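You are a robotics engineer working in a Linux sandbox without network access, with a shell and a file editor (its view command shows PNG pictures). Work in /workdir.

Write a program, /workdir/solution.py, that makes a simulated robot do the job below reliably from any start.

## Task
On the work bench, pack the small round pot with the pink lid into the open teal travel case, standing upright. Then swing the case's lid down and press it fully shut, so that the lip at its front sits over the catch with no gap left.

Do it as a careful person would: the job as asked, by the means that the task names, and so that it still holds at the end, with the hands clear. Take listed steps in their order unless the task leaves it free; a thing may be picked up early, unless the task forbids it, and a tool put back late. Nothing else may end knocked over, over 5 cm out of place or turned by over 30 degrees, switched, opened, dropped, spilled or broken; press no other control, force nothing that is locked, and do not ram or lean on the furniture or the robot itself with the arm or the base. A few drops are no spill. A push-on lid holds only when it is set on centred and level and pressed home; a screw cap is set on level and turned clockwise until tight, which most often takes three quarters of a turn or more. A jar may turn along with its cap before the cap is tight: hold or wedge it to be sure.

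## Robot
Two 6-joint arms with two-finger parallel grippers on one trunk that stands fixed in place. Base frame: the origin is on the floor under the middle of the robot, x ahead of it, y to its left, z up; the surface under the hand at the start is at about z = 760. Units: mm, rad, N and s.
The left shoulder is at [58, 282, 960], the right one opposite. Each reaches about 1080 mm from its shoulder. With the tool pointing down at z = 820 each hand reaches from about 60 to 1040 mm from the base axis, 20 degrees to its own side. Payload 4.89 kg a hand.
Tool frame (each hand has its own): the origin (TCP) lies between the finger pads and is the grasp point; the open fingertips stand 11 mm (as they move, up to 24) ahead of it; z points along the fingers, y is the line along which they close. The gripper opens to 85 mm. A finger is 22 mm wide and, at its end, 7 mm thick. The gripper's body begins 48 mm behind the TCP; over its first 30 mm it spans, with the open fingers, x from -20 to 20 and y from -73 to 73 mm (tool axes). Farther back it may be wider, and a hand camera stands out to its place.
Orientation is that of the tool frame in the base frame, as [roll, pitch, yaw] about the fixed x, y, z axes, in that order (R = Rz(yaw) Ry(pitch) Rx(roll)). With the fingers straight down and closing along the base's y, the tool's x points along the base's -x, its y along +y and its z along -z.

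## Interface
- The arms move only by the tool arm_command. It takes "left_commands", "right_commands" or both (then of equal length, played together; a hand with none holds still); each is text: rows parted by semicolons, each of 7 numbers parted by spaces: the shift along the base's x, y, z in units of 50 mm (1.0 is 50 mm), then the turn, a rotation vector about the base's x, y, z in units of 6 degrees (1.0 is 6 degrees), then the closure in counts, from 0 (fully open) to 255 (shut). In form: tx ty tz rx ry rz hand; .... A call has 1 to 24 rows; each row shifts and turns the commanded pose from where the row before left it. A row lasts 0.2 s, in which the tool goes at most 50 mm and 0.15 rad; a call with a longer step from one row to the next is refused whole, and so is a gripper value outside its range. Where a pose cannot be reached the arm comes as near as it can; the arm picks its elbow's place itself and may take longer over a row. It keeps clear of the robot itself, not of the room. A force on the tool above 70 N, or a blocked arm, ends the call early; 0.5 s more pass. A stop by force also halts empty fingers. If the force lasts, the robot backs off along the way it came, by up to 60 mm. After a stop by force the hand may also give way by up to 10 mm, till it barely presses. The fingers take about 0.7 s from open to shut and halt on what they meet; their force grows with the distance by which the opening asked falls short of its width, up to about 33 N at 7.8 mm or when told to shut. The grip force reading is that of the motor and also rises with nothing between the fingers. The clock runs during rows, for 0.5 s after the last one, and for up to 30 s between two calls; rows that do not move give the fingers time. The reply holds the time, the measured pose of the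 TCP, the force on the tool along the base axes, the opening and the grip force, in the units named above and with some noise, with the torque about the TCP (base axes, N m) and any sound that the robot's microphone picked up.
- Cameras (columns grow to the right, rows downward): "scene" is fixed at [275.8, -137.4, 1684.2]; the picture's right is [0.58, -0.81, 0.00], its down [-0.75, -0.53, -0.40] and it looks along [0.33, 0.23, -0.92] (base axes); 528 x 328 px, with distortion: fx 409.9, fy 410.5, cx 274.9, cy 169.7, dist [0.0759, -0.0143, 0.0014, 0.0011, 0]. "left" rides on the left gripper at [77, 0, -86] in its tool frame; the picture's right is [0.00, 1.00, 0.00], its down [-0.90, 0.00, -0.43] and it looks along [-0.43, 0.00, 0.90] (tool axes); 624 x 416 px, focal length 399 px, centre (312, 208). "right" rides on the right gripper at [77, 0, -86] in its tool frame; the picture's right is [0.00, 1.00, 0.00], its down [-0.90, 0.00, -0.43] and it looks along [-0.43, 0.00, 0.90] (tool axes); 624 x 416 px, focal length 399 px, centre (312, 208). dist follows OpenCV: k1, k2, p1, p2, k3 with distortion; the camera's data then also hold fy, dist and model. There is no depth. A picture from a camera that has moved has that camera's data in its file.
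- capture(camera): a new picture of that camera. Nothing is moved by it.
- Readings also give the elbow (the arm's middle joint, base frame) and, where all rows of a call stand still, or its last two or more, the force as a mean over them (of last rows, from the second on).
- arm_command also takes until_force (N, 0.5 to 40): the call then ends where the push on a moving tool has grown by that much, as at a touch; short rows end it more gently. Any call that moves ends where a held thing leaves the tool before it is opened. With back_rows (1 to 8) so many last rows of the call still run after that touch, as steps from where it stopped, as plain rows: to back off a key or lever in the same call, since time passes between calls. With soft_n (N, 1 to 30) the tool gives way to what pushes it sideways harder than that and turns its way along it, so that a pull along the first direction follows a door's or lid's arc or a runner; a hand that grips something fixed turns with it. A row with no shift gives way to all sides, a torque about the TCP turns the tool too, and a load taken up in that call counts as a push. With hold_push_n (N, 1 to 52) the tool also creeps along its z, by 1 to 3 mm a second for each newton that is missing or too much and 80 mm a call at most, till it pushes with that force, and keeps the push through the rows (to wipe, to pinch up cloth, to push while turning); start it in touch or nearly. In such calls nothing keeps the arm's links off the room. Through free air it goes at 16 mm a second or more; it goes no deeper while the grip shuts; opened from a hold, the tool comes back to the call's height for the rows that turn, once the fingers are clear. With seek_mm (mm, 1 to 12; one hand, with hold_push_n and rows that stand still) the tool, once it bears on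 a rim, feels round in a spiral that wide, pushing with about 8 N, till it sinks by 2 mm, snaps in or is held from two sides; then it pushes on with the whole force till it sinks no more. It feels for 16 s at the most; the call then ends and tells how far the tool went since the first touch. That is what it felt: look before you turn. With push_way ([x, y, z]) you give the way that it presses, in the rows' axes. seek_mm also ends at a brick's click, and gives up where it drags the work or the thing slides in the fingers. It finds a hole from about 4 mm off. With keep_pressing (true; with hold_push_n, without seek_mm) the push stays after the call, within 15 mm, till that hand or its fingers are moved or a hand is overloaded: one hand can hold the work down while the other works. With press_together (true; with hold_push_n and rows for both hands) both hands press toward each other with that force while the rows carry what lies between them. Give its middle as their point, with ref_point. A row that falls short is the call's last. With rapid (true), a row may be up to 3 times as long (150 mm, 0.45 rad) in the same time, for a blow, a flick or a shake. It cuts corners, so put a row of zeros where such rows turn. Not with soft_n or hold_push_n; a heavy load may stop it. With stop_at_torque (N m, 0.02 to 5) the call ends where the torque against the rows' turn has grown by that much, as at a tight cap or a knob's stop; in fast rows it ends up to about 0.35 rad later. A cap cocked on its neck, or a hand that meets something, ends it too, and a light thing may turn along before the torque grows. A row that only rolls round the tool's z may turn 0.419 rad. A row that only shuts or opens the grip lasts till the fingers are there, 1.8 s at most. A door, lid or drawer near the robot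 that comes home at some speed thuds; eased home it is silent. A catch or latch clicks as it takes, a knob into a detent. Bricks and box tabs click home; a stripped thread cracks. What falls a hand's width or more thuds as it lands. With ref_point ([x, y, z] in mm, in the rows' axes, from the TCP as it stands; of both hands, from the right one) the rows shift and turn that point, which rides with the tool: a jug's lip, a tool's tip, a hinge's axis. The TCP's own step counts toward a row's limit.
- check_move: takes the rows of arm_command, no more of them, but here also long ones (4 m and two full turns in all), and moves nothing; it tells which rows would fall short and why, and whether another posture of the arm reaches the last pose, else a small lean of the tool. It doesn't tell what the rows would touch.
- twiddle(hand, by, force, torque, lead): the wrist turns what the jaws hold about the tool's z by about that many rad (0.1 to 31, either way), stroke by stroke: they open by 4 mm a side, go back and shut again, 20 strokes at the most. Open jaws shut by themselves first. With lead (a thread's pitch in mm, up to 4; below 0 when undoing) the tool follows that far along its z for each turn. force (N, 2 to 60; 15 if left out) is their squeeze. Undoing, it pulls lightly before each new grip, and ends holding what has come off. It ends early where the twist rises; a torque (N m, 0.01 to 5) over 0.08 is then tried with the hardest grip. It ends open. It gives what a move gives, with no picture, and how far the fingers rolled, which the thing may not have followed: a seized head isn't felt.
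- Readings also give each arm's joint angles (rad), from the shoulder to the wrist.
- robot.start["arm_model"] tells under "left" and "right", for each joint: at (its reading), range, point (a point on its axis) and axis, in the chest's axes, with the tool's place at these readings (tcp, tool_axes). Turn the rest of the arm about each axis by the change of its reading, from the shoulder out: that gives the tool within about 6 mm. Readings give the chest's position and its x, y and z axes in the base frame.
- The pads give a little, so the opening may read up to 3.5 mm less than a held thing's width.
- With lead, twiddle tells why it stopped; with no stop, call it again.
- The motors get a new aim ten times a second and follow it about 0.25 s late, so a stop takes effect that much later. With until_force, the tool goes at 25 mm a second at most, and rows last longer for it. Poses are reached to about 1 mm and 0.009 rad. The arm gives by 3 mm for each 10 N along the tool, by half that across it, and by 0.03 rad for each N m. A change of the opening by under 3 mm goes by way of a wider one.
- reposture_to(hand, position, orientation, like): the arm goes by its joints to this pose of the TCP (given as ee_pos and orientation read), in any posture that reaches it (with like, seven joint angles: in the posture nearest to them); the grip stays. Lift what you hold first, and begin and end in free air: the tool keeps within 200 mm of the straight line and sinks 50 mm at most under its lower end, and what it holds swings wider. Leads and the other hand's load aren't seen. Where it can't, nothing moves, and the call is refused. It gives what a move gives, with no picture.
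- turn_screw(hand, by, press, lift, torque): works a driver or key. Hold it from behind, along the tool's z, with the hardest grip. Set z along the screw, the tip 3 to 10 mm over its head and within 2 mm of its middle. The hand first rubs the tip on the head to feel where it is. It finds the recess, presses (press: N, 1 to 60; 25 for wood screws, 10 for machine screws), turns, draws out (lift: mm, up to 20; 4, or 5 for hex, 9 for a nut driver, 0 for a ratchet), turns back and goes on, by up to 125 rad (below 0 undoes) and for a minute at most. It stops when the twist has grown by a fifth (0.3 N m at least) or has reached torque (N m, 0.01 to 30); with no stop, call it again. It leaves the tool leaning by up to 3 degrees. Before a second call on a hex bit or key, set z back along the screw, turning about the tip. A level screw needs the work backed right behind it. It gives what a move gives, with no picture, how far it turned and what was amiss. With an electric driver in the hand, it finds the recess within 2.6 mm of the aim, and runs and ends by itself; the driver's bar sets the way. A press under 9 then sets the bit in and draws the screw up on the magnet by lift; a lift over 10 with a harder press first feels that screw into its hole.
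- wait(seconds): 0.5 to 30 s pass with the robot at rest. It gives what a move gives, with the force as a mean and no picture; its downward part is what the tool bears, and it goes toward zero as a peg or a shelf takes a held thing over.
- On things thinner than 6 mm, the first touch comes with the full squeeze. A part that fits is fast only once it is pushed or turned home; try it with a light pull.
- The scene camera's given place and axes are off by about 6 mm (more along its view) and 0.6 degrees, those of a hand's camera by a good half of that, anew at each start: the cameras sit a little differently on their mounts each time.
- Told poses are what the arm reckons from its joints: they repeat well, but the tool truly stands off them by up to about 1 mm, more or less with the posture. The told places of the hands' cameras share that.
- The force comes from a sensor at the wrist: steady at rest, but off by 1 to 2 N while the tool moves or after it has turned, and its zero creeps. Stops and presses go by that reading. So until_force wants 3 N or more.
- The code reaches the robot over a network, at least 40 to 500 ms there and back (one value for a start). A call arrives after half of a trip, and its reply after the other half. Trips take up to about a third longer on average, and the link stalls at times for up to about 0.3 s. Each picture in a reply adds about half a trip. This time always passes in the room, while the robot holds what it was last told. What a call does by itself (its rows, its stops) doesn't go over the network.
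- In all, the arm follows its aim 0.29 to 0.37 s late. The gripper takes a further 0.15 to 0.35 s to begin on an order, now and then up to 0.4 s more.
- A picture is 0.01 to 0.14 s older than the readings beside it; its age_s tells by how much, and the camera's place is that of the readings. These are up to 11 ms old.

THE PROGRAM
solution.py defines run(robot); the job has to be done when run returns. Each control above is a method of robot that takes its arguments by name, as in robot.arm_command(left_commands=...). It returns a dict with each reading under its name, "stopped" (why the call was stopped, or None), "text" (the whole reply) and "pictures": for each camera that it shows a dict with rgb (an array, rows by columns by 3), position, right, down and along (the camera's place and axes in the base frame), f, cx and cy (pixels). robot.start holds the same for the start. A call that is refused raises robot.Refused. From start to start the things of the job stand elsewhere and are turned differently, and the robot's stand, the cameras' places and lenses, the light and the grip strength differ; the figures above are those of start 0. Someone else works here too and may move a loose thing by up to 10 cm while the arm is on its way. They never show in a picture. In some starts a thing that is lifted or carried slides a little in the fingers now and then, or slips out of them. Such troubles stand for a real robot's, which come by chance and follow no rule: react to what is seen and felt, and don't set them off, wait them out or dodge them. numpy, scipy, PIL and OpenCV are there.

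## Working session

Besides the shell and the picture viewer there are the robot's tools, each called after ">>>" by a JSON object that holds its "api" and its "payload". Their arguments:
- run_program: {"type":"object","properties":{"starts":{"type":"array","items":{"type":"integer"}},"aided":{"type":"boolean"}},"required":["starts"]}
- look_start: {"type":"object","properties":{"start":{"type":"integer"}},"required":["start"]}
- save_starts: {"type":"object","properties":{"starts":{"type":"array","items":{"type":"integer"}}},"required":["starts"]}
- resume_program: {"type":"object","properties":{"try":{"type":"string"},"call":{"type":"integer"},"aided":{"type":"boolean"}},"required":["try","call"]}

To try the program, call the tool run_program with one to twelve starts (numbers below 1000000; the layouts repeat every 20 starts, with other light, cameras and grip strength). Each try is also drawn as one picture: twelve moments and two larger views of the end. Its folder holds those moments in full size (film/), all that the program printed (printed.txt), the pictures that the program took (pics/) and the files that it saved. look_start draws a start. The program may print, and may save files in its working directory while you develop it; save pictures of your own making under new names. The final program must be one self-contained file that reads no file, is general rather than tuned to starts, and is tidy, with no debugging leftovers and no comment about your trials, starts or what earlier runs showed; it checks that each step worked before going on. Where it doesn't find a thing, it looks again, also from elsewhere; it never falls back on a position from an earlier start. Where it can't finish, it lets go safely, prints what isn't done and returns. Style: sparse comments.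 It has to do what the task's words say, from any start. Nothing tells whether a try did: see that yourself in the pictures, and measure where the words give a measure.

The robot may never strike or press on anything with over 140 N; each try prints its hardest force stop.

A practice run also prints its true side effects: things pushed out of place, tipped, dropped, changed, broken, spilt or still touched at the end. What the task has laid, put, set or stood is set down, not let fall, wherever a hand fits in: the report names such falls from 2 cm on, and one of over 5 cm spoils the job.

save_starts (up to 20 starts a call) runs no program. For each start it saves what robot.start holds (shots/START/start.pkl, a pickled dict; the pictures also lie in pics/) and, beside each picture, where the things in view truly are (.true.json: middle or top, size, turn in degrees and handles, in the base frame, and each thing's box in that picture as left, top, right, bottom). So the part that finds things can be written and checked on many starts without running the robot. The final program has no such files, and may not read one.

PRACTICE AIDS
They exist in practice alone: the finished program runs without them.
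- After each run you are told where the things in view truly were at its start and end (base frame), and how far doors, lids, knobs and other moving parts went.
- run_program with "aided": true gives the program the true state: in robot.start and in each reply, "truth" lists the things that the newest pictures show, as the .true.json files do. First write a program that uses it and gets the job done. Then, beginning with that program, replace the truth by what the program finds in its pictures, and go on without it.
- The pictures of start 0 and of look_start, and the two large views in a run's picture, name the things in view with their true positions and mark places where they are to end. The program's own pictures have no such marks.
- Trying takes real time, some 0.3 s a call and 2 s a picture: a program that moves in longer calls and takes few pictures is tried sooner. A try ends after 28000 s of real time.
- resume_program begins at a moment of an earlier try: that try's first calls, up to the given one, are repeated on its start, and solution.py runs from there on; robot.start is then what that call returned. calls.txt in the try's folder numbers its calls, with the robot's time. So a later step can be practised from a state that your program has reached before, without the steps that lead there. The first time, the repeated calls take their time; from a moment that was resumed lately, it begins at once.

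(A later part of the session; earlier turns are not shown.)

>>> {"api": "run_program", "payload": {"starts": [210,211,212,213,214,215,216,217,218,219]}}

```text
start 210: the program ran to its end; ended at 125 s after 74 calls; force stops 0; side effects: none; picture: runs/025_start210/film.png
truly, at the start (base frame, mm): case top [450.0, 30.0, 764.0], turned 180.0 degrees; travel case lid middle [450.0, -57.0, 872.0], turned to 108.0 degrees (shut 0.0, open 108.0); large white pump head middle [582.0, 260.0, 992.0], slid to -0.0 (shut 0.0, open 14.0); large white pump top middle [585.0, 255.0, 869.0], turned -146.0 degrees; travel case snap lip middle [450.0, -71.0, 935.0], slid to -0.0 (shut 0.0, open 2.0); large white-topped pump bottle middle [585.0, 255.0, 858.0], turned -146.0 degrees; white spray button middle [570.0, 400.0, 871.0], slid to -0.0 (shut 0.0, open 5.0); clear spray cover middle [570.0, 400.0, 867.0], turned 165.0 degrees; white spray top middle [570.0, 400.0, 813.0], turned 165.0 degrees; small orange pump middle [576.0, 485.0, 871.0], slid to -0.0 (shut 0.0, open 6.0); pink pot lid middle [390.0, 200.0, 791.0], turned 180.0 degrees; blue cleaning cloth middle [593.0, -212.0, 763.0], its own corners [[488.0, -114.0, 763.0], [492.0, -311.0, 763.0], [691.0, -307.0, 763.0], [686.0, -110.0, 764.0]], 100% lying open; small white-topped spray bottle middle [570.0, 400.0, 805.0], turned 165.0 degrees; orange pump top middle [570.0, 485.0, 812.0], turned 4.0 degrees; green screw cap middle [840.0, 260.0, 930.0], turned -90.0 degrees; pink spray button middle [570.0, 570.0, 871.0], slid to -0.0 (shut 0.0, open 5.0)
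truly, at the end (base frame, mm): case top [450.0, 30.0, 764.0], turned -180.0 degrees; travel case lid middle [450.0, 31.0, 810.0], turned to -0.0 degrees (shut 0.0, open 108.0); large white pump head middle [582.0, 260.0, 992.0], slid to -0.0 (shut 0.0, open 14.0); large white pump top middle [585.0, 255.0, 869.0], turned -146.0 degrees; large white-topped pump bottle middle [585.0, 255.0, 858.0], turned -146.0 degrees; small white-topped spray bottle middle [570.0, 400.0, 805.0], turned 165.0 degrees; travel case snap lip middle [450.0, 96.0, 804.0], slid to 0.0 (shut 0.0, open 2.0); blue cleaning cloth middle [593.0, -212.0, 763.0], its own corners [[488.0, -114.0, 763.0], [492.0, -311.0, 763.0], [691.0, -307.0, 763.0], [686.0, -110.0, 764.0]], 100% lying open
truly, parts that move: travel case lid turns from 0 (shut) to 108 (open) degrees: 108 at the start, -0 to 108 on the way, -0 at the end; large white pump head slides from 0 (shut) to 14 (open) mm: -0 at the start, -0 to -0 on the way, -0 at the end; travel case snap lip slides from 0 (shut) to 2 (open) mm: -0 at the start, -0 to 0.3 on the way, 0 at the end; white spray button slides from 0 (shut) to 5 (open) mm: -0 at the start, -0 to -0 on the way, -0 at the end; small orange pump slides from 0 (shut) to 6 (open) mm: -0 at the start, -0 to -0 on the way, -0 at the end; pink spray button slides from 0 (shut) to 5 (open) mm: -0 at the start, -0 to -0 on the way, -0 at the end

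start 211: the program ran to its end; ended at 136 s after 74 calls; force stops 0; side effects: none; picture: runs/025_start211/film.png
truly, at the start (base frame, mm): pink-lidded travel pot middle [436.0, 150.0, 777.0], turned 180.0 degrees; case top [496.0, -20.0, 764.0], turned 180.0 degrees; travel case lid middle [496.0, -107.0, 872.0], turned to 108.0 degrees (shut 0.0, open 108.0); large white pump head middle [632.0, 210.0, 992.0], slid to -0.0 (shut 0.0, open 14.0); large white pump top middle [635.0, 205.0, 869.0], turned -146.0 degrees; travel case snap lip middle [496.0, -122.0, 935.0], slid to -0.0 (shut 0.0, open 2.0); large white-topped pump bottle middle [635.0, 205.0, 858.0], turned -146.0 degrees; white spray button middle [620.0, 350.0, 871.0], slid to -0.0 (shut 0.0, open 5.0); clear spray cover middle [620.0, 350.0, 867.0], turned 165.0 degrees; white spray top middle [620.0, 350.0, 813.0], turned 165.0 degrees; pink pot lid middle [436.0, 150.0, 791.0], turned 180.0 degrees; small orange pump middle [625.0, 435.0, 871.0], slid to -0.0 (shut 0.0, open 6.0); small white-topped spray bottle middle [620.0, 350.0, 805.0], turned 165.0 degrees; orange pump top middle [620.0, 435.0, 812.0], turned 4.0 degrees; small orange-topped lotion bottle middle [620.0, 435.0, 805.0], turned 4.0 degrees; travel case middle [496.0, -20.0, 784.0], turned 180.0 degrees
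truly, at the end (base frame, mm): pink-lidded travel pot middle [497.0, -21.0, 781.0], turned 90.0 degrees; case top [496.0, -20.0, 764.0], turned -180.0 degrees; travel case lid middle [496.0, -19.0, 810.0], turned to -0.0 degrees (shut 0.0, open 108.0); large white pump head middle [632.0, 210.0, 992.0], slid to -0.0 (shut 0.0, open 14.0); white spray button middle [620.0, 350.0, 871.0], slid to -0.0 (shut 0.0, open 5.0); clear spray cover middle [620.0, 350.0, 867.0], turned 165.0 degrees; small orange pump middle [625.0, 435.0, 871.0], slid to -0.0 (shut 0.0, open 6.0); large white pump top middle [635.0, 205.0, 869.0], turned -146.0 degrees; white spray top middle [620.0, 350.0, 813.0], turned 165.0 degrees; orange pump top middle [620.0, 435.0, 812.0], turned 4.0 degrees; pink spray button middle [620.0, 520.0, 871.0], slid to -0.0 (shut 0.0, open 5.0); clear spray cover middle [620.0, 520.0, 867.0], turned -170.0 degrees; pink spray top middle [620.0, 520.0, 813.0], turned -170.0 degrees; small white-topped spray bottle middle [620.0, 350.0, 805.0], turned 165.0 degrees; small orange-topped lotion bottle middle [620.0, 435.0, 805.0], turned 4.0 degrees; large white-topped pump bottle middle [635.0, 205.0, 858.0], turned -146.0 degrees
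truly, parts that move: travel case lid turns from 0 (shut) to 108 (open) degrees: 108 at the start, -0 to 108 on the way, -0 at the end; large white pump head slides from 0 (shut) to 14 (open) mm: -0 at the start, -0 to -0 on the way, -0 at the end; travel case snap lip slides from 0 (shut) to 2 (open) mm: -0 at the start, -0 to 0.2 on the way, 0 at the end; white spray button slides from 0 (shut) to 5 (open) mm: -0 at the start, -0 to -0 on the way, -0 at the end; small orange pump slides from 0 (shut) to 6 (open) mm: -0 at the start, -0 to -0 on the way, -0 at the end; pink spray button slides from 0 (shut) to 5 (open) mm: -0 at the start, -0 to -0 on the way, -0 at the end

start 212: the program ran to its end; ended at 140 s after 74 calls; force stops 0; side effects: none; picture: runs/025_start212/film.png
truly, at the start (base frame, mm): pink-lidded travel pot middle [430.0, 186.0, 777.0], turned 180.0 degrees; case top [510.0, -65.0, 764.0], turned 171.0 degrees; travel case lid middle [497.0, -151.0, 872.0], turned to 108.0 degrees (shut 0.0, open 108.0); large white pump head middle [582.0, 210.0, 992.0], slid to -0.0 (shut 0.0, open 14.0); large white pump top middle [585.0, 205.0, 869.0], turned -146.0 degrees; travel case snap lip middle [495.0, -165.0, 935.0], slid to -0.0 (shut 0.0, open 2.0); large white-topped pump bottle middle [585.0, 205.0, 858.0], turned -146.0 degrees; white spray button middle [570.0, 350.0, 871.0], slid to -0.0 (shut 0.0, open 5.0); clear spray cover middle [570.0, 350.0, 867.0], turned 165.0 degrees; white spray top middle [570.0, 350.0, 813.0], turned 165.0 degrees; pink pot lid middle [430.0, 186.0, 791.0], turned 180.0 degrees; small orange pump middle [575.0, 435.0, 871.0], slid to -0.0 (shut 0.0, open 6.0); small white-topped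 spray bottle middle [570.0, 350.0, 805.0], turned 165.0 degrees; orange pump top middle [570.0, 435.0, 812.0], turned 4.0 degrees; blue cleaning cloth middle [592.0, -262.0, 763.0], its own corners [[488.0, -164.0, 763.0], [492.0, -361.0, 763.0], [691.0, -357.0, 763.0], [686.0, -160.0, 764.0]], 100% lying open; small orange-topped lotion bottle middle [570.0, 435.0, 805.0], turned 4.0 degrees
truly, at the end (base frame, mm): case top [510.0, -65.0, 764.0], turned 172.0 degrees; travel case lid middle [510.0, -64.0, 810.0], turned to -0.0 degrees (shut 0.0, open 108.0); large white pump head middle [582.0, 210.0, 992.0], slid to -0.0 (shut 0.0, open 14.0); white spray button middle [570.0, 350.0, 871.0], slid to -0.0 (shut 0.0, open 5.0); clear spray cover middle [570.0, 350.0, 867.0], turned 165.0 degrees; small orange pump middle [575.0, 435.0, 871.0], slid to -0.0 (shut 0.0, open 6.0); large white pump top middle [585.0, 205.0, 869.0], turned -146.0 degrees; white spray top middle [570.0, 350.0, 813.0], turned 165.0 degrees; orange pump top middle [570.0, 435.0, 812.0], turned 4.0 degrees; pink spray button middle [570.0, 520.0, 871.0], slid to -0.0 (shut 0.0, open 5.0); clear spray cover middle [570.0, 520.0, 867.0], turned -170.0 degrees; pink spray top middle [570.0, 520.0, 813.0], turned -170.0 degrees; small white-topped spray bottle middle [570.0, 350.0, 805.0], turned 165.0 degrees; small orange-topped lotion bottle middle [570.0, 435.0, 805.0], turned 4.0 degrees; large white-topped pump bottle middle [585.0, 205.0, 858.0], turned -146.0 degrees; small pink-topped spray bottle middle [570.0, 520.0, 805.0], turned -170.0 degrees
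truly, parts that move: travel case lid turns from 0 (shut) to 108 (open) degrees: 108 at the start, -0 to 108 on the way, -0 at the end; large white pump head slides from 0 (shut) to 14 (open) mm: -0 at the start, -0 to -0 on the way, -0 at the end; travel case snap lip slides from 0 (shut) to 2 (open) mm: -0 at the start, -0 to 0.4 on the way, 0 at the end; white spray button slides from 0 (shut) to 5 (open) mm: -0 at the start, -0 to -0 on the way, -0 at the end; small orange pump slides from 0 (shut) to 6 (open) mm: -0 at the start, -0 to -0 on the way, -0 at the end; pink spray button slides from 0 (shut) to 5 (open) mm: -0 at the start, -0 to -0 on the way, -0 at the end

start 213: the program ran to its end; ended at 137 s after 74 calls; force stops 0; side effects: none; picture: runs/025_start213/film.png
truly, at the start (base frame, mm): pink-lidded travel pot middle [480.0, 172.0, 777.0], turned 180.0 degrees; case top [540.0, 2.0, 764.0], turned 180.0 degrees; travel case lid middle [540.0, -85.0, 872.0], turned to 108.0 degrees (shut 0.0, open 108.0); travel case snap lip middle [540.0, -100.0, 935.0], slid to -0.0 (shut 0.0, open 2.0); large white pump head middle [632.0, 260.0, 992.0], slid to -0.0 (shut 0.0, open 14.0); large white pump top middle [635.0, 255.0, 869.0], turned -146.0 degrees; large white-topped pump bottle middle [635.0, 255.0, 858.0], turned -146.0 degrees; white spray button middle [620.0, 400.0, 871.0], slid to -0.0 (shut 0.0, open 5.0); blue cleaning cloth middle [643.0, -212.0, 763.0], its own corners [[538.0, -114.0, 763.0], [542.0, -311.0, 763.0], [741.0, -307.0, 763.0], [736.0, -110.0, 764.0]], 100% lying open; clear spray cover middle [620.0, 400.0, 867.0], turned 165.0 degrees; white spray top middle [620.0, 400.0, 813.0],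 turned 165.0 degrees; travel case middle [540.0, 2.0, 784.0], turned 180.0 degrees; pink pot lid middle [480.0, 172.0, 791.0], turned 180.0 degrees; small orange pump middle [626.0, 485.0, 871.0], slid to -0.0 (shut 0.0, open 6.0); small white-topped spray bottle middle [620.0, 400.0, 805.0], turned 165.0 degrees; orange pump top middle [620.0, 485.0, 812.0], turned 4.0 degrees
truly, at the end (base frame, mm): case top [540.0, 2.0, 764.0], turned -180.0 degrees; travel case lid middle [540.0, 3.0, 810.0], turned to -0.0 degrees (shut 0.0, open 108.0); large white pump head middle [632.0, 260.0, 992.0], slid to -0.0 (shut 0.0, open 14.0); large white pump top middle [635.0, 255.0, 869.0], turned -146.0 degrees; white spray button middle [620.0, 400.0, 871.0], slid to -0.0 (shut 0.0, open 5.0); clear spray cover middle [620.0, 400.0, 867.0], turned 165.0 degrees; small orange pump middle [626.0, 485.0, 871.0], slid to -0.0 (shut 0.0, open 6.0); white spray top middle [620.0, 400.0, 813.0], turned 165.0 degrees; orange pump top middle [620.0, 485.0, 812.0], turned 4.0 degrees; large white-topped pump bottle middle [635.0, 255.0, 858.0], turned -146.0 degrees; pink spray button middle [620.0, 570.0, 871.0], slid to -0.0 (shut 0.0, open 5.0); clear spray cover middle [620.0, 570.0, 867.0], turned -170.0 degrees; small white-topped spray bottle middle [620.0, 400.0, 805.0], turned 165.0 degrees; pink spray top middle [620.0, 570.0, 813.0], turned -170.0 degrees; small orange-topped lotion bottle middle [620.0, 485.0, 805.0], turned 4.0 degrees
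truly, parts that move: travel case lid turns from 0 (shut) to 108 (open) degrees: 108 at the start, -0 to 108 on the way, -0 at the end; travel case snap lip slides from 0 (shut) to 2 (open) mm: -0 at the start, -0 to 0.3 on the way, 0 at the end; large white pump head slides from 0 (shut) to 14 (open) mm: -0 at the start, -0 to -0 on the way, -0 at the end; white spray button slides from 0 (shut) to 5 (open) mm: -0 at the start, -0 to -0 on the way, -0 at the end; small orange pump slides from 0 (shut) to 6 (open) mm: -0 at the start, -0 to -0 on the way, -0 at the end; pink spray button slides from 0 (shut) to 5 (open) mm: -0 at the start, -0 to -0 on the way, -0 at the end

start 214: the program ran to its end; ended at 129 s after 74 calls; force stops 0; side effects: none; picture: runs/025_start214/film.png
truly, at the start (base frame, mm): pink-lidded travel pot middle [430.0, 117.0, 777.0], turned 180.0 degrees; case top [490.0, -53.0, 764.0], turned 180.0 degrees; travel case lid middle [490.0, -140.0, 872.0], turned to 108.0 degrees (shut 0.0, open 108.0); large white pump head middle [582.0, 210.0, 992.0], slid to -0.0 (shut 0.0, open 14.0); travel case snap lip middle [490.0, -155.0, 935.0], slid to -0.0 (shut 0.0, open 2.0); large white pump top middle [585.0, 205.0, 869.0], turned -146.0 degrees; large white-topped pump bottle middle [585.0, 205.0, 858.0], turned -146.0 degrees; white spray button middle [570.0, 350.0, 871.0], slid to -0.0 (shut 0.0, open 5.0); clear spray cover middle [570.0, 350.0, 867.0], turned 165.0 degrees; white spray top middle [570.0, 350.0, 813.0], turned 165.0 degrees; blue cleaning cloth middle [592.0, -262.0, 763.0], its own corners [[488.0, -164.0, 763.0], [492.0, -361.0, 763.0], [691.0, -357.0, 763.0], [686.0, -160.0,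 764.0]], 100% lying open; small orange pump middle [575.0, 435.0, 871.0], slid to -0.0 (shut 0.0, open 6.0); travel case middle [490.0, -53.0, 784.0], turned 180.0 degrees; small white-topped spray bottle middle [570.0, 350.0, 805.0], turned 165.0 degrees; pink pot lid middle [430.0, 117.0, 791.0], turned 180.0 degrees; orange pump top middle [570.0, 435.0, 812.0], turned 4.0 degrees
truly, at the end (base frame, mm): pink-lidded travel pot middle [488.0, -53.0, 781.0], turned 90.0 degrees; case top [490.0, -53.0, 764.0], turned -180.0 degrees; travel case lid middle [490.0, -52.0, 810.0], turned to -0.0 degrees (shut 0.0, open 108.0); large white pump head middle [582.0, 210.0, 992.0], slid to -0.0 (shut 0.0, open 14.0); white spray button middle [570.0, 350.0, 871.0], slid to -0.0 (shut 0.0, open 5.0); clear spray cover middle [570.0, 350.0, 867.0], turned 165.0 degrees; small orange pump middle [575.0, 435.0, 871.0], slid to -0.0 (shut 0.0, open 6.0); large white pump top middle [585.0, 205.0, 869.0], turned -146.0 degrees; white spray top middle [570.0, 350.0, 813.0], turned 165.0 degrees; orange pump top middle [570.0, 435.0, 812.0], turned 4.0 degrees; pink spray button middle [570.0, 520.0, 871.0], slid to -0.0 (shut 0.0, open 5.0); clear spray cover middle [570.0, 520.0, 867.0], turned -170.0 degrees; pink spray top middle [570.0, 520.0, 813.0], turned -170.0 degrees; small white-topped spray bottle middle [570.0, 350.0, 805.0], turned 165.0 degrees; small orange-topped lotion bottle middle [570.0, 435.0, 805.0], turned 4.0 degrees; large white-topped pump bottle middle [585.0, 205.0, 858.0], turned -146.0 degrees
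truly, parts that move: travel case lid turns from 0 (shut) to 108 (open) degrees: 108 at the start, -0 to 108 on the way, -0 at the end; large white pump head slides from 0 (shut) to 14 (open) mm: -0 at the start, -0 to -0 on the way, -0 at the end; travel case snap lip slides from 0 (shut) to 2 (open) mm: -0 at the start, -0 to 0.3 on the way, 0 at the end; white spray button slides from 0 (shut) to 5 (open) mm: -0 at the start, -0 to -0 on the way, -0 at the end; small orange pump slides from 0 (shut) to 6 (open) mm: -0 at the start, -0 to -0 on the way, -0 at the end; pink spray button slides from 0 (shut) to 5 (open) mm: -0 at the start, -0 to -0 on the way, -0 at the end

start 215: the program ran to its end; ended at 140 s after 74 calls; force stops 0; side effects: none; picture: runs/025_start215/film.png
truly, at the start (base frame, mm): pink-lidded travel pot middle [530.0, 189.0, 777.0], turned 180.0 degrees; case top [590.0, 19.0, 764.0], turned 180.0 degrees; travel case lid middle [590.0, -68.0, 872.0], turned to 108.0 degrees (shut 0.0, open 108.0); large white pump head middle [682.0, 210.0, 992.0], slid to -0.0 (shut 0.0, open 14.0); large white pump top middle [685.0, 205.0, 869.0], turned -146.0 degrees; large white-topped pump bottle middle [685.0, 205.0, 858.0], turned -146.0 degrees; white spray button middle [670.0, 350.0, 871.0], slid to -0.0 (shut 0.0, open 5.0); clear spray cover middle [670.0, 350.0, 867.0], turned 165.0 degrees; travel case snap lip middle [590.0, -83.0, 935.0], slid to -0.0 (shut 0.0, open 2.0); white spray top middle [670.0, 350.0, 813.0], turned 165.0 degrees; pink pot lid middle [530.0, 189.0, 791.0], turned 180.0 degrees; small orange pump middle [675.0, 435.0, 871.0], slid to -0.0 (shut 0.0, open 6.0); small white-topped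 spray bottle middle [670.0, 350.0, 805.0], turned 165.0 degrees; orange pump top middle [670.0, 435.0, 812.0], turned 4.0 degrees; small orange-topped lotion bottle middle [670.0, 435.0, 805.0], turned 4.0 degrees; travel case middle [590.0, 19.0, 784.0], turned 180.0 degrees
truly, at the end (base frame, mm): case top [590.0, 18.0, 764.0], turned -180.0 degrees; travel case lid middle [590.0, 20.0, 810.0], turned to -0.0 degrees (shut 0.0, open 108.0); large white pump head middle [682.0, 210.0, 992.0], slid to -0.0 (shut 0.0, open 14.0); white spray button middle [670.0, 350.0, 871.0], slid to -0.0 (shut 0.0, open 5.0); clear spray cover middle [670.0, 350.0, 867.0], turned 165.0 degrees; small orange pump middle [675.0, 435.0, 871.0], slid to -0.0 (shut 0.0, open 6.0); large white pump top middle [685.0, 205.0, 869.0], turned -146.0 degrees; white spray top middle [670.0, 350.0, 813.0], turned 165.0 degrees; orange pump top middle [670.0, 435.0, 812.0], turned 4.0 degrees; pink spray button middle [670.0, 520.0, 871.0], slid to -0.0 (shut 0.0, open 5.0); clear spray cover middle [670.0, 520.0, 867.0], turned -170.0 degrees; pink spray top middle [670.0, 520.0, 813.0], turned -170.0 degrees; small white-topped spray bottle middle [670.0, 350.0, 805.0], turned 165.0 degrees; small orange-topped lotion bottle middle [670.0, 435.0, 805.0], turned 4.0 degrees; large white-topped pump bottle middle [685.0, 205.0, 858.0], turned -146.0 degrees; small pink-topped spray bottle middle [670.0, 520.0, 805.0], turned -170.0 degrees
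truly, parts that move: travel case lid turns from 0 (shut) to 108 (open) degrees: 108 at the start, -0 to 108 on the way, -0 at the end; large white pump head slides from 0 (shut) to 14 (open) mm: -0 at the start, -0 to -0 on the way, -0 at the end; white spray button slides from 0 (shut) to 5 (open) mm: -0 at the start, -0 to -0 on the way, -0 at the end; travel case snap lip slides from 0 (shut) to 2 (open) mm: -0 at the start, -0 to 0.2 on the way, 0 at the end; small orange pump slides from 0 (shut) to 6 (open) mm: -0 at the start, -0 to -0 on the way, -0 at the end; pink spray button slides from 0 (shut) to 5 (open) mm: -0 at the start, -0 to -0 on the way, -0 at the end

start 216: the program ran to its end; ended at 128 s after 74 calls; force stops 0; side effects: none; picture: runs/025_start216/film.png
truly, at the start (base frame, mm): pink-lidded travel pot middle [463.0, 100.0, 777.0], turned 180.0 degrees; case top [504.0, -58.0, 764.0], turned 177.0 degrees; travel case lid middle [499.0, -145.0, 872.0], turned to 108.0 degrees (shut 0.0, open 108.0); large white pump head middle [582.0, 160.0, 992.0], slid to -0.0 (shut 0.0, open 14.0); large white pump top middle [585.0, 155.0, 869.0], turned -146.0 degrees; travel case snap lip middle [498.0, -159.0, 935.0], slid to -0.0 (shut 0.0, open 2.0); white spray button middle [570.0, 300.0, 871.0], slid to -0.0 (shut 0.0, open 5.0); clear spray cover middle [570.0, 300.0, 867.0], turned 165.0 degrees; large white-topped pump bottle middle [585.0, 155.0, 858.0], turned -146.0 degrees; white spray top middle [570.0, 300.0, 813.0], turned 165.0 degrees; small orange pump middle [575.0, 385.0, 871.0], slid to -0.0 (shut 0.0, open 6.0); small white-topped spray bottle middle [570.0, 300.0, 805.0], turned 165.0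 degrees; orange pump top middle [570.0, 385.0, 812.0], turned 4.0 degrees; pink pot lid middle [463.0, 100.0, 791.0], turned 180.0 degrees; small orange-topped lotion bottle middle [570.0, 385.0, 805.0], turned 4.0 degrees; pink spray button middle [570.0, 470.0, 871.0], slid to -0.0 (shut 0.0, open 5.0)
truly, at the end (base frame, mm): case top [504.0, -58.0, 764.0], turned 177.0 degrees; travel case lid middle [504.0, -57.0, 810.0], turned to -0.0 degrees (shut 0.0, open 108.0); small orange pump middle [575.0, 385.0, 871.0], slid to -0.0 (shut 0.0, open 6.0); large white pump head middle [582.0, 160.0, 992.0], slid to -0.0 (shut 0.0, open 14.0); white spray button middle [570.0, 300.0, 871.0], slid to -0.0 (shut 0.0, open 5.0); clear spray cover middle [570.0, 300.0, 867.0], turned 165.0 degrees; pink spray button middle [570.0, 470.0, 871.0], slid to -0.0 (shut 0.0, open 5.0); clear spray cover middle [570.0, 470.0, 867.0], turned -170.0 degrees; orange pump top middle [570.0, 385.0, 812.0], turned 4.0 degrees; white spray top middle [570.0, 300.0, 813.0], turned 165.0 degrees; pink spray top middle [570.0, 470.0, 813.0], turned -170.0 degrees; large white pump top middle [585.0, 155.0, 869.0], turned -146.0 degrees; small orange-topped lotion bottle middle [570.0, 385.0, 805.0], turned 4.0 degrees; small white-topped spray bottle middle [570.0, 300.0, 805.0], turned 165.0 degrees; small pink-topped spray bottle middle [570.0, 470.0, 805.0], turned -170.0 degrees; large white-topped pump bottle middle [585.0, 155.0, 858.0], turned -146.0 degrees
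truly, parts that move: travel case lid turns from 0 (shut) to 108 (open) degrees: 108 at the start, -0 to 108 on the way, -0 at the end; large white pump head slides from 0 (shut) to 14 (open) mm: -0 at the start, -0 to -0 on the way, -0 at the end; travel case snap lip slides from 0 (shut) to 2 (open) mm: -0 at the start, -0 to 0.4 on the way, 0 at the end; white spray button slides from 0 (shut) to 5 (open) mm: -0 at the start, -0 to -0 on the way, -0 at the end; small orange pump slides from 0 (shut) to 6 (open) mm: -0 at the start, -0 to -0 on the way, -0 at the end; pink spray button slides from 0 (shut) to 5 (open) mm: -0 at the start, -0 to -0 on the way, -0 at the end

start 217: the program ran to its end; ended at 127 s after 74 calls; force stops 0; side effects: none; picture: runs/025_start217/film.png
truly, at the start (base frame, mm): pink-lidded travel pot middle [480.0, 191.0, 777.0], turned 180.0 degrees; case top [540.0, 21.0, 764.0], turned 180.0 degrees; travel case lid middle [540.0, -66.0, 872.0], turned to 108.0 degrees (shut 0.0, open 108.0); large white pump head middle [632.0, 210.0, 992.0], slid to -0.0 (shut 0.0, open 14.0); travel case snap lip middle [540.0, -81.0, 935.0], slid to -0.0 (shut 0.0, open 2.0); large white pump top middle [635.0, 205.0, 869.0], turned -146.0 degrees; white spray button middle [620.0, 350.0, 871.0], slid to -0.0 (shut 0.0, open 5.0); clear spray cover middle [620.0, 350.0, 867.0], turned 165.0 degrees; small orange pump middle [625.0, 435.0, 871.0], slid to -0.0 (shut 0.0, open 6.0); white spray top middle [620.0, 350.0, 813.0], turned 165.0 degrees; large white-topped pump bottle middle [635.0, 205.0, 858.0], turned -146.0 degrees; orange pump top middle [620.0, 435.0, 812.0], turned 4.0 degrees; pink spray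 button middle [620.0, 520.0, 871.0], slid to -0.0 (shut 0.0, open 5.0); clear spray cover middle [620.0, 520.0, 867.0], turned -170.0 degrees; small white-topped spray bottle middle [620.0, 350.0, 805.0], turned 165.0 degrees; pink spray top middle [620.0, 520.0, 813.0], turned -170.0 degrees
truly, at the end (base frame, mm): pink-lidded travel pot middle [540.0, 26.0, 781.0], turned 89.0 degrees; case top [540.0, 21.0, 764.0], turned 180.0 degrees; travel case lid middle [540.0, 22.0, 810.0], turned to -0.0 degrees (shut 0.0, open 108.0); large white pump head middle [632.0, 210.0, 992.0], slid to -0.0 (shut 0.0, open 14.0); white spray button middle [620.0, 350.0, 871.0], slid to -0.0 (shut 0.0, open 5.0); clear spray cover middle [620.0, 350.0, 867.0], turned 165.0 degrees; small orange pump middle [625.0, 435.0, 871.0], slid to -0.0 (shut 0.0, open 6.0); large white pump top middle [635.0, 205.0, 869.0], turned -146.0 degrees; white spray top middle [620.0, 350.0, 813.0], turned 165.0 degrees; orange pump top middle [620.0, 435.0, 812.0], turned 4.0 degrees; pink spray button middle [620.0, 520.0, 871.0], slid to -0.0 (shut 0.0, open 5.0); clear spray cover middle [620.0, 520.0, 867.0], turned -170.0 degrees; pink spray top middle [620.0, 520.0, 813.0], turned -170.0 degrees; small white-topped spray bottle middle [620.0, 350.0, 805.0], turned 165.0 degrees; small orange-topped lotion bottle middle [620.0, 435.0, 805.0], turned 4.0 degrees; large white-topped pump bottle middle [635.0, 205.0, 858.0], turned -146.0 degrees
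truly, parts that move: travel case lid turns from 0 (shut) to 108 (open) degrees: 108 at the start, -0 to 108 on the way, -0 at the end; large white pump head slides from 0 (shut) to 14 (open) mm: -0 at the start, -0 to -0 on the way, -0 at the end; travel case snap lip slides from 0 (shut) to 2 (open) mm: -0 at the start, -0 to 0.5 on the way, 0 at the end; white spray button slides from 0 (shut) to 5 (open) mm: -0 at the start, -0 to -0 on the way, -0 at the end; small orange pump slides from 0 (shut) to 6 (open) mm: -0 at the start, -0 to -0 on the way, -0 at the end; pink spray button slides from 0 (shut) to 5 (open) mm: -0 at the start, -0 to -0 on the way, -0 at the end

start 218: the program ran to its end; ended at 133 s after 74 calls; force stops 0; side effects: none; picture: runs/025_start218/film.png
truly, at the start (base frame, mm): case top [490.0, -55.0, 764.0], turned 180.0 degrees; travel case lid middle [490.0, -142.0, 872.0], turned to 108.0 degrees (shut 0.0, open 108.0); large white pump head middle [582.0, 210.0, 992.0], slid to -0.0 (shut 0.0, open 14.0); large white pump top middle [585.0, 205.0, 869.0], turned -146.0 degrees; travel case snap lip middle [490.0, -157.0, 935.0], slid to -0.0 (shut 0.0, open 2.0); large white-topped pump bottle middle [585.0, 205.0, 858.0], turned -146.0 degrees; green screw cap middle [840.0, 210.0, 930.0], turned -90.0 degrees; white spray button middle [570.0, 350.0, 871.0], slid to -0.0 (shut 0.0, open 5.0); clear spray cover middle [570.0, 350.0, 867.0], turned 165.0 degrees; white spray top middle [570.0, 350.0, 813.0], turned 165.0 degrees; white screw cap middle [850.0, 330.0, 930.0], turned -96.0 degrees; small orange pump middle [575.0, 435.0, 871.0], slid to -0.0 (shut 0.0, open 6.0); small white-topped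 spray bottle middle [570.0, 350.0, 805.0], turned 165.0 degrees; sanitiser refill bottle middle [840.0, 210.0, 848.0], turned -90.0 degrees; orange pump top middle [570.0, 435.0, 812.0], turned 4.0 degrees; small funnel middle [710.0, 330.0, 783.0], turned 180.0 degrees
truly, at the end (base frame, mm): case top [490.0, -55.0, 764.0], turned 180.0 degrees; travel case lid middle [490.0, -54.0, 810.0], turned to -0.0 degrees (shut 0.0, open 108.0); large white pump head middle [582.0, 210.0, 992.0], slid to -0.0 (shut 0.0, open 14.0); clear spray cover middle [570.0, 350.0, 867.0], turned 165.0 degrees; small orange pump middle [575.0, 435.0, 871.0], slid to -0.0 (shut 0.0, open 6.0); large white pump top middle [585.0, 205.0, 869.0], turned -146.0 degrees; white spray top middle [570.0, 350.0, 813.0], turned 165.0 degrees; orange pump top middle [570.0, 435.0, 812.0], turned 4.0 degrees; pink spray button middle [570.0, 520.0, 871.0], slid to -0.0 (shut 0.0, open 5.0); pink spray top middle [570.0, 520.0, 813.0], turned -170.0 degrees; small white-topped spray bottle middle [570.0, 350.0, 805.0], turned 165.0 degrees; small orange-topped lotion bottle middle [570.0, 435.0, 805.0], turned 4.0 degrees; large white-topped pump bottle middle [585.0, 205.0, 858.0], turned -146.0 degrees; small pink-topped spray bottle middle [570.0, 520.0, 805.0], turned -170.0 degrees; blue cleaning cloth middle [592.0, -262.0, 763.0], its own corners [[488.0, -164.0, 763.0], [492.0, -361.0, 763.0], [691.0, -357.0, 763.0], [686.0, -160.0, 764.0]], 100% lying open
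truly, parts that move: travel case lid turns from 0 (shut) to 108 (open) degrees: 108 at the start, -0 to 108 on the way, -0 at the end; large white pump head slides from 0 (shut) to 14 (open) mm: -0 at the start, -0 to -0 on the way, -0 at the end; travel case snap lip slides from 0 (shut) to 2 (open) mm: -0 at the start, -0 to 0.4 on the way, 0 at the end; white spray button slides from 0 (shut) to 5 (open) mm: -0 at the start, -0 to -0 on the way, -0 at the end; small orange pump slides from 0 (shut) to 6 (open) mm: -0 at the start, -0 to -0 on the way, -0 at the end; pink spray button slides from 0 (shut) to 5 (open) mm: -0 at the start, -0 to -0 on the way, -0 at the end

start 219: the program ran to its end; ended at 128 s after 74 calls; force stops 0; side effects: none; picture: runs/025_start219/film.png
truly, at the start (base frame, mm): case top [377.0, -52.0, 764.0], turned 172.0 degrees; travel case lid middle [365.0, -138.0, 872.0], turned to 108.0 degrees (shut 0.0, open 108.0); large white pump head middle [632.0, 160.0, 992.0], slid to -0.0 (shut 0.0, open 14.0); large white pump top middle [635.0, 155.0, 869.0], turned -146.0 degrees; white spray button middle [620.0, 300.0, 871.0], slid to -0.0 (shut 0.0, open 5.0); clear spray cover middle [620.0, 300.0, 867.0], turned 165.0 degrees; large white-topped pump bottle middle [635.0, 155.0, 858.0], turned -146.0 degrees; white spray top middle [620.0, 300.0, 813.0], turned 165.0 degrees; small orange pump middle [625.0, 385.0, 871.0], slid to -0.0 (shut 0.0, open 6.0); travel case snap lip middle [363.0, -153.0, 935.0], slid to -0.0 (shut 0.0, open 2.0); orange pump top middle [620.0, 385.0, 812.0], turned 4.0 degrees; small white-topped spray bottle middle [620.0, 300.0, 805.0], turned 165.0 degrees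; green screw cap middle [890.0, 160.0, 930.0], turned -90.0 degrees; blue cleaning cloth middle [642.0, -312.0, 763.0], its own corners [[538.0, -214.0, 763.0], [542.0, -411.0, 763.0], [741.0, -407.0, 763.0], [736.0, -210.0, 764.0]], 100% lying open; white screw cap middle [900.0, 280.0, 930.0], turned -96.0 degrees; clear spray cover middle [620.0, 470.0, 867.0], turned -170.0 degrees
truly, at the end (base frame, mm): case top [377.0, -52.0, 764.0], turned 172.0 degrees; travel case lid middle [377.0, -51.0, 810.0], turned to -0.0 degrees (shut 0.0, open 108.0); small orange pump middle [625.0, 385.0, 871.0], slid to -0.0 (shut 0.0, open 6.0); large white pump head middle [632.0, 160.0, 992.0], slid to -0.0 (shut 0.0, open 14.0); white spray button middle [620.0, 300.0, 871.0], slid to -0.0 (shut 0.0, open 5.0); clear spray cover middle [620.0, 300.0, 867.0], turned 165.0 degrees; orange pump top middle [620.0, 385.0, 812.0], turned 4.0 degrees; white spray top middle [620.0, 300.0, 813.0], turned 165.0 degrees; large white pump top middle [635.0, 155.0, 869.0], turned -146.0 degrees; small orange-topped lotion bottle middle [620.0, 385.0, 805.0], turned 4.0 degrees; small white-topped spray bottle middle [620.0, 300.0, 805.0], turned 165.0 degrees; large white-topped pump bottle middle [635.0, 155.0, 858.0], turned -146.0 degrees; blue cleaning cloth middle [642.0, -312.0, 763.0], its own corners [[538.0, -214.0, 763.0], [542.0, -411.0, 763.0], [741.0, -407.0, 763.0], [736.0, -210.0, 764.0]], 100% lying open
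truly, parts that move: travel case lid turns from 0 (shut) to 108 (open) degrees: 108 at the start, -0 to 108 on the way, -0 at the end; large white pump head slides from 0 (shut) to 14 (open) mm: -0 at the start, -0 to -0 on the way, -0 at the end; white spray button slides from 0 (shut) to 5 (open) mm: -0 at the start, -0 to -0 on the way, -0 at the end; small orange pump slides from 0 (shut) to 6 (open) mm: -0 at the start, -0 to -0 on the way, -0 at the end; travel case snap lip slides from 0 (shut) to 2 (open) mm: -0 at the start, -0 to 0.5 on the way, 0 at the end; pink spray button slides from 0 (shut) to 5 (open) mm: -0 at the start, -0 to -0 on the way, -0 at the end
```

```bash
cd /workdir && md5sum solution.py dev/final_v4.py && wc -l solution.py && ls runs | tail -15 && ls runs/025_start210 && ls runs/025_start210/pics && cat runs/025_start210/printed.txt
```

```text
ad0f2700420eeedf0291743cebc46ac6  solution.py
ad0f2700420eeedf0291743cebc46ac6  dev/final_v4.py
824 solution.py
024_start46
024_start49
024_start50
024_start52
024_start56
025_start210
025_start211
025_start212
025_start213
025_start214
025_start215
025_start216
025_start217
025_start218
025_start219
calls.txt
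film
film.png
pics
printed.txt
solution.py
000_left.json
000_left.png
000_right.json
000_right.png
000_scene.json
000_scene.png
002_scene.json
002_scene.png
004_right.json
004_right.png
005_scene.json
005_scene.png
007_left.json
007_left.png
009_left.json
009_left.png
010_right.json
010_right.png
016_left.json
016_left.png
018_left.json
018_left.png
021_left.json
021_left.png
027_right.json
027_right.png
029_right.json
029_right.png
032_right.json
032_right.png
046_right.json
046_right.png
048_left.json
048_left.png
051_left.json
051_left.png
052_right.json
052_right.png
056_right.json
056_right.png
059_right.json
059_right.png
069_right.json
069_right.png
090_right.json
090_right.png
```

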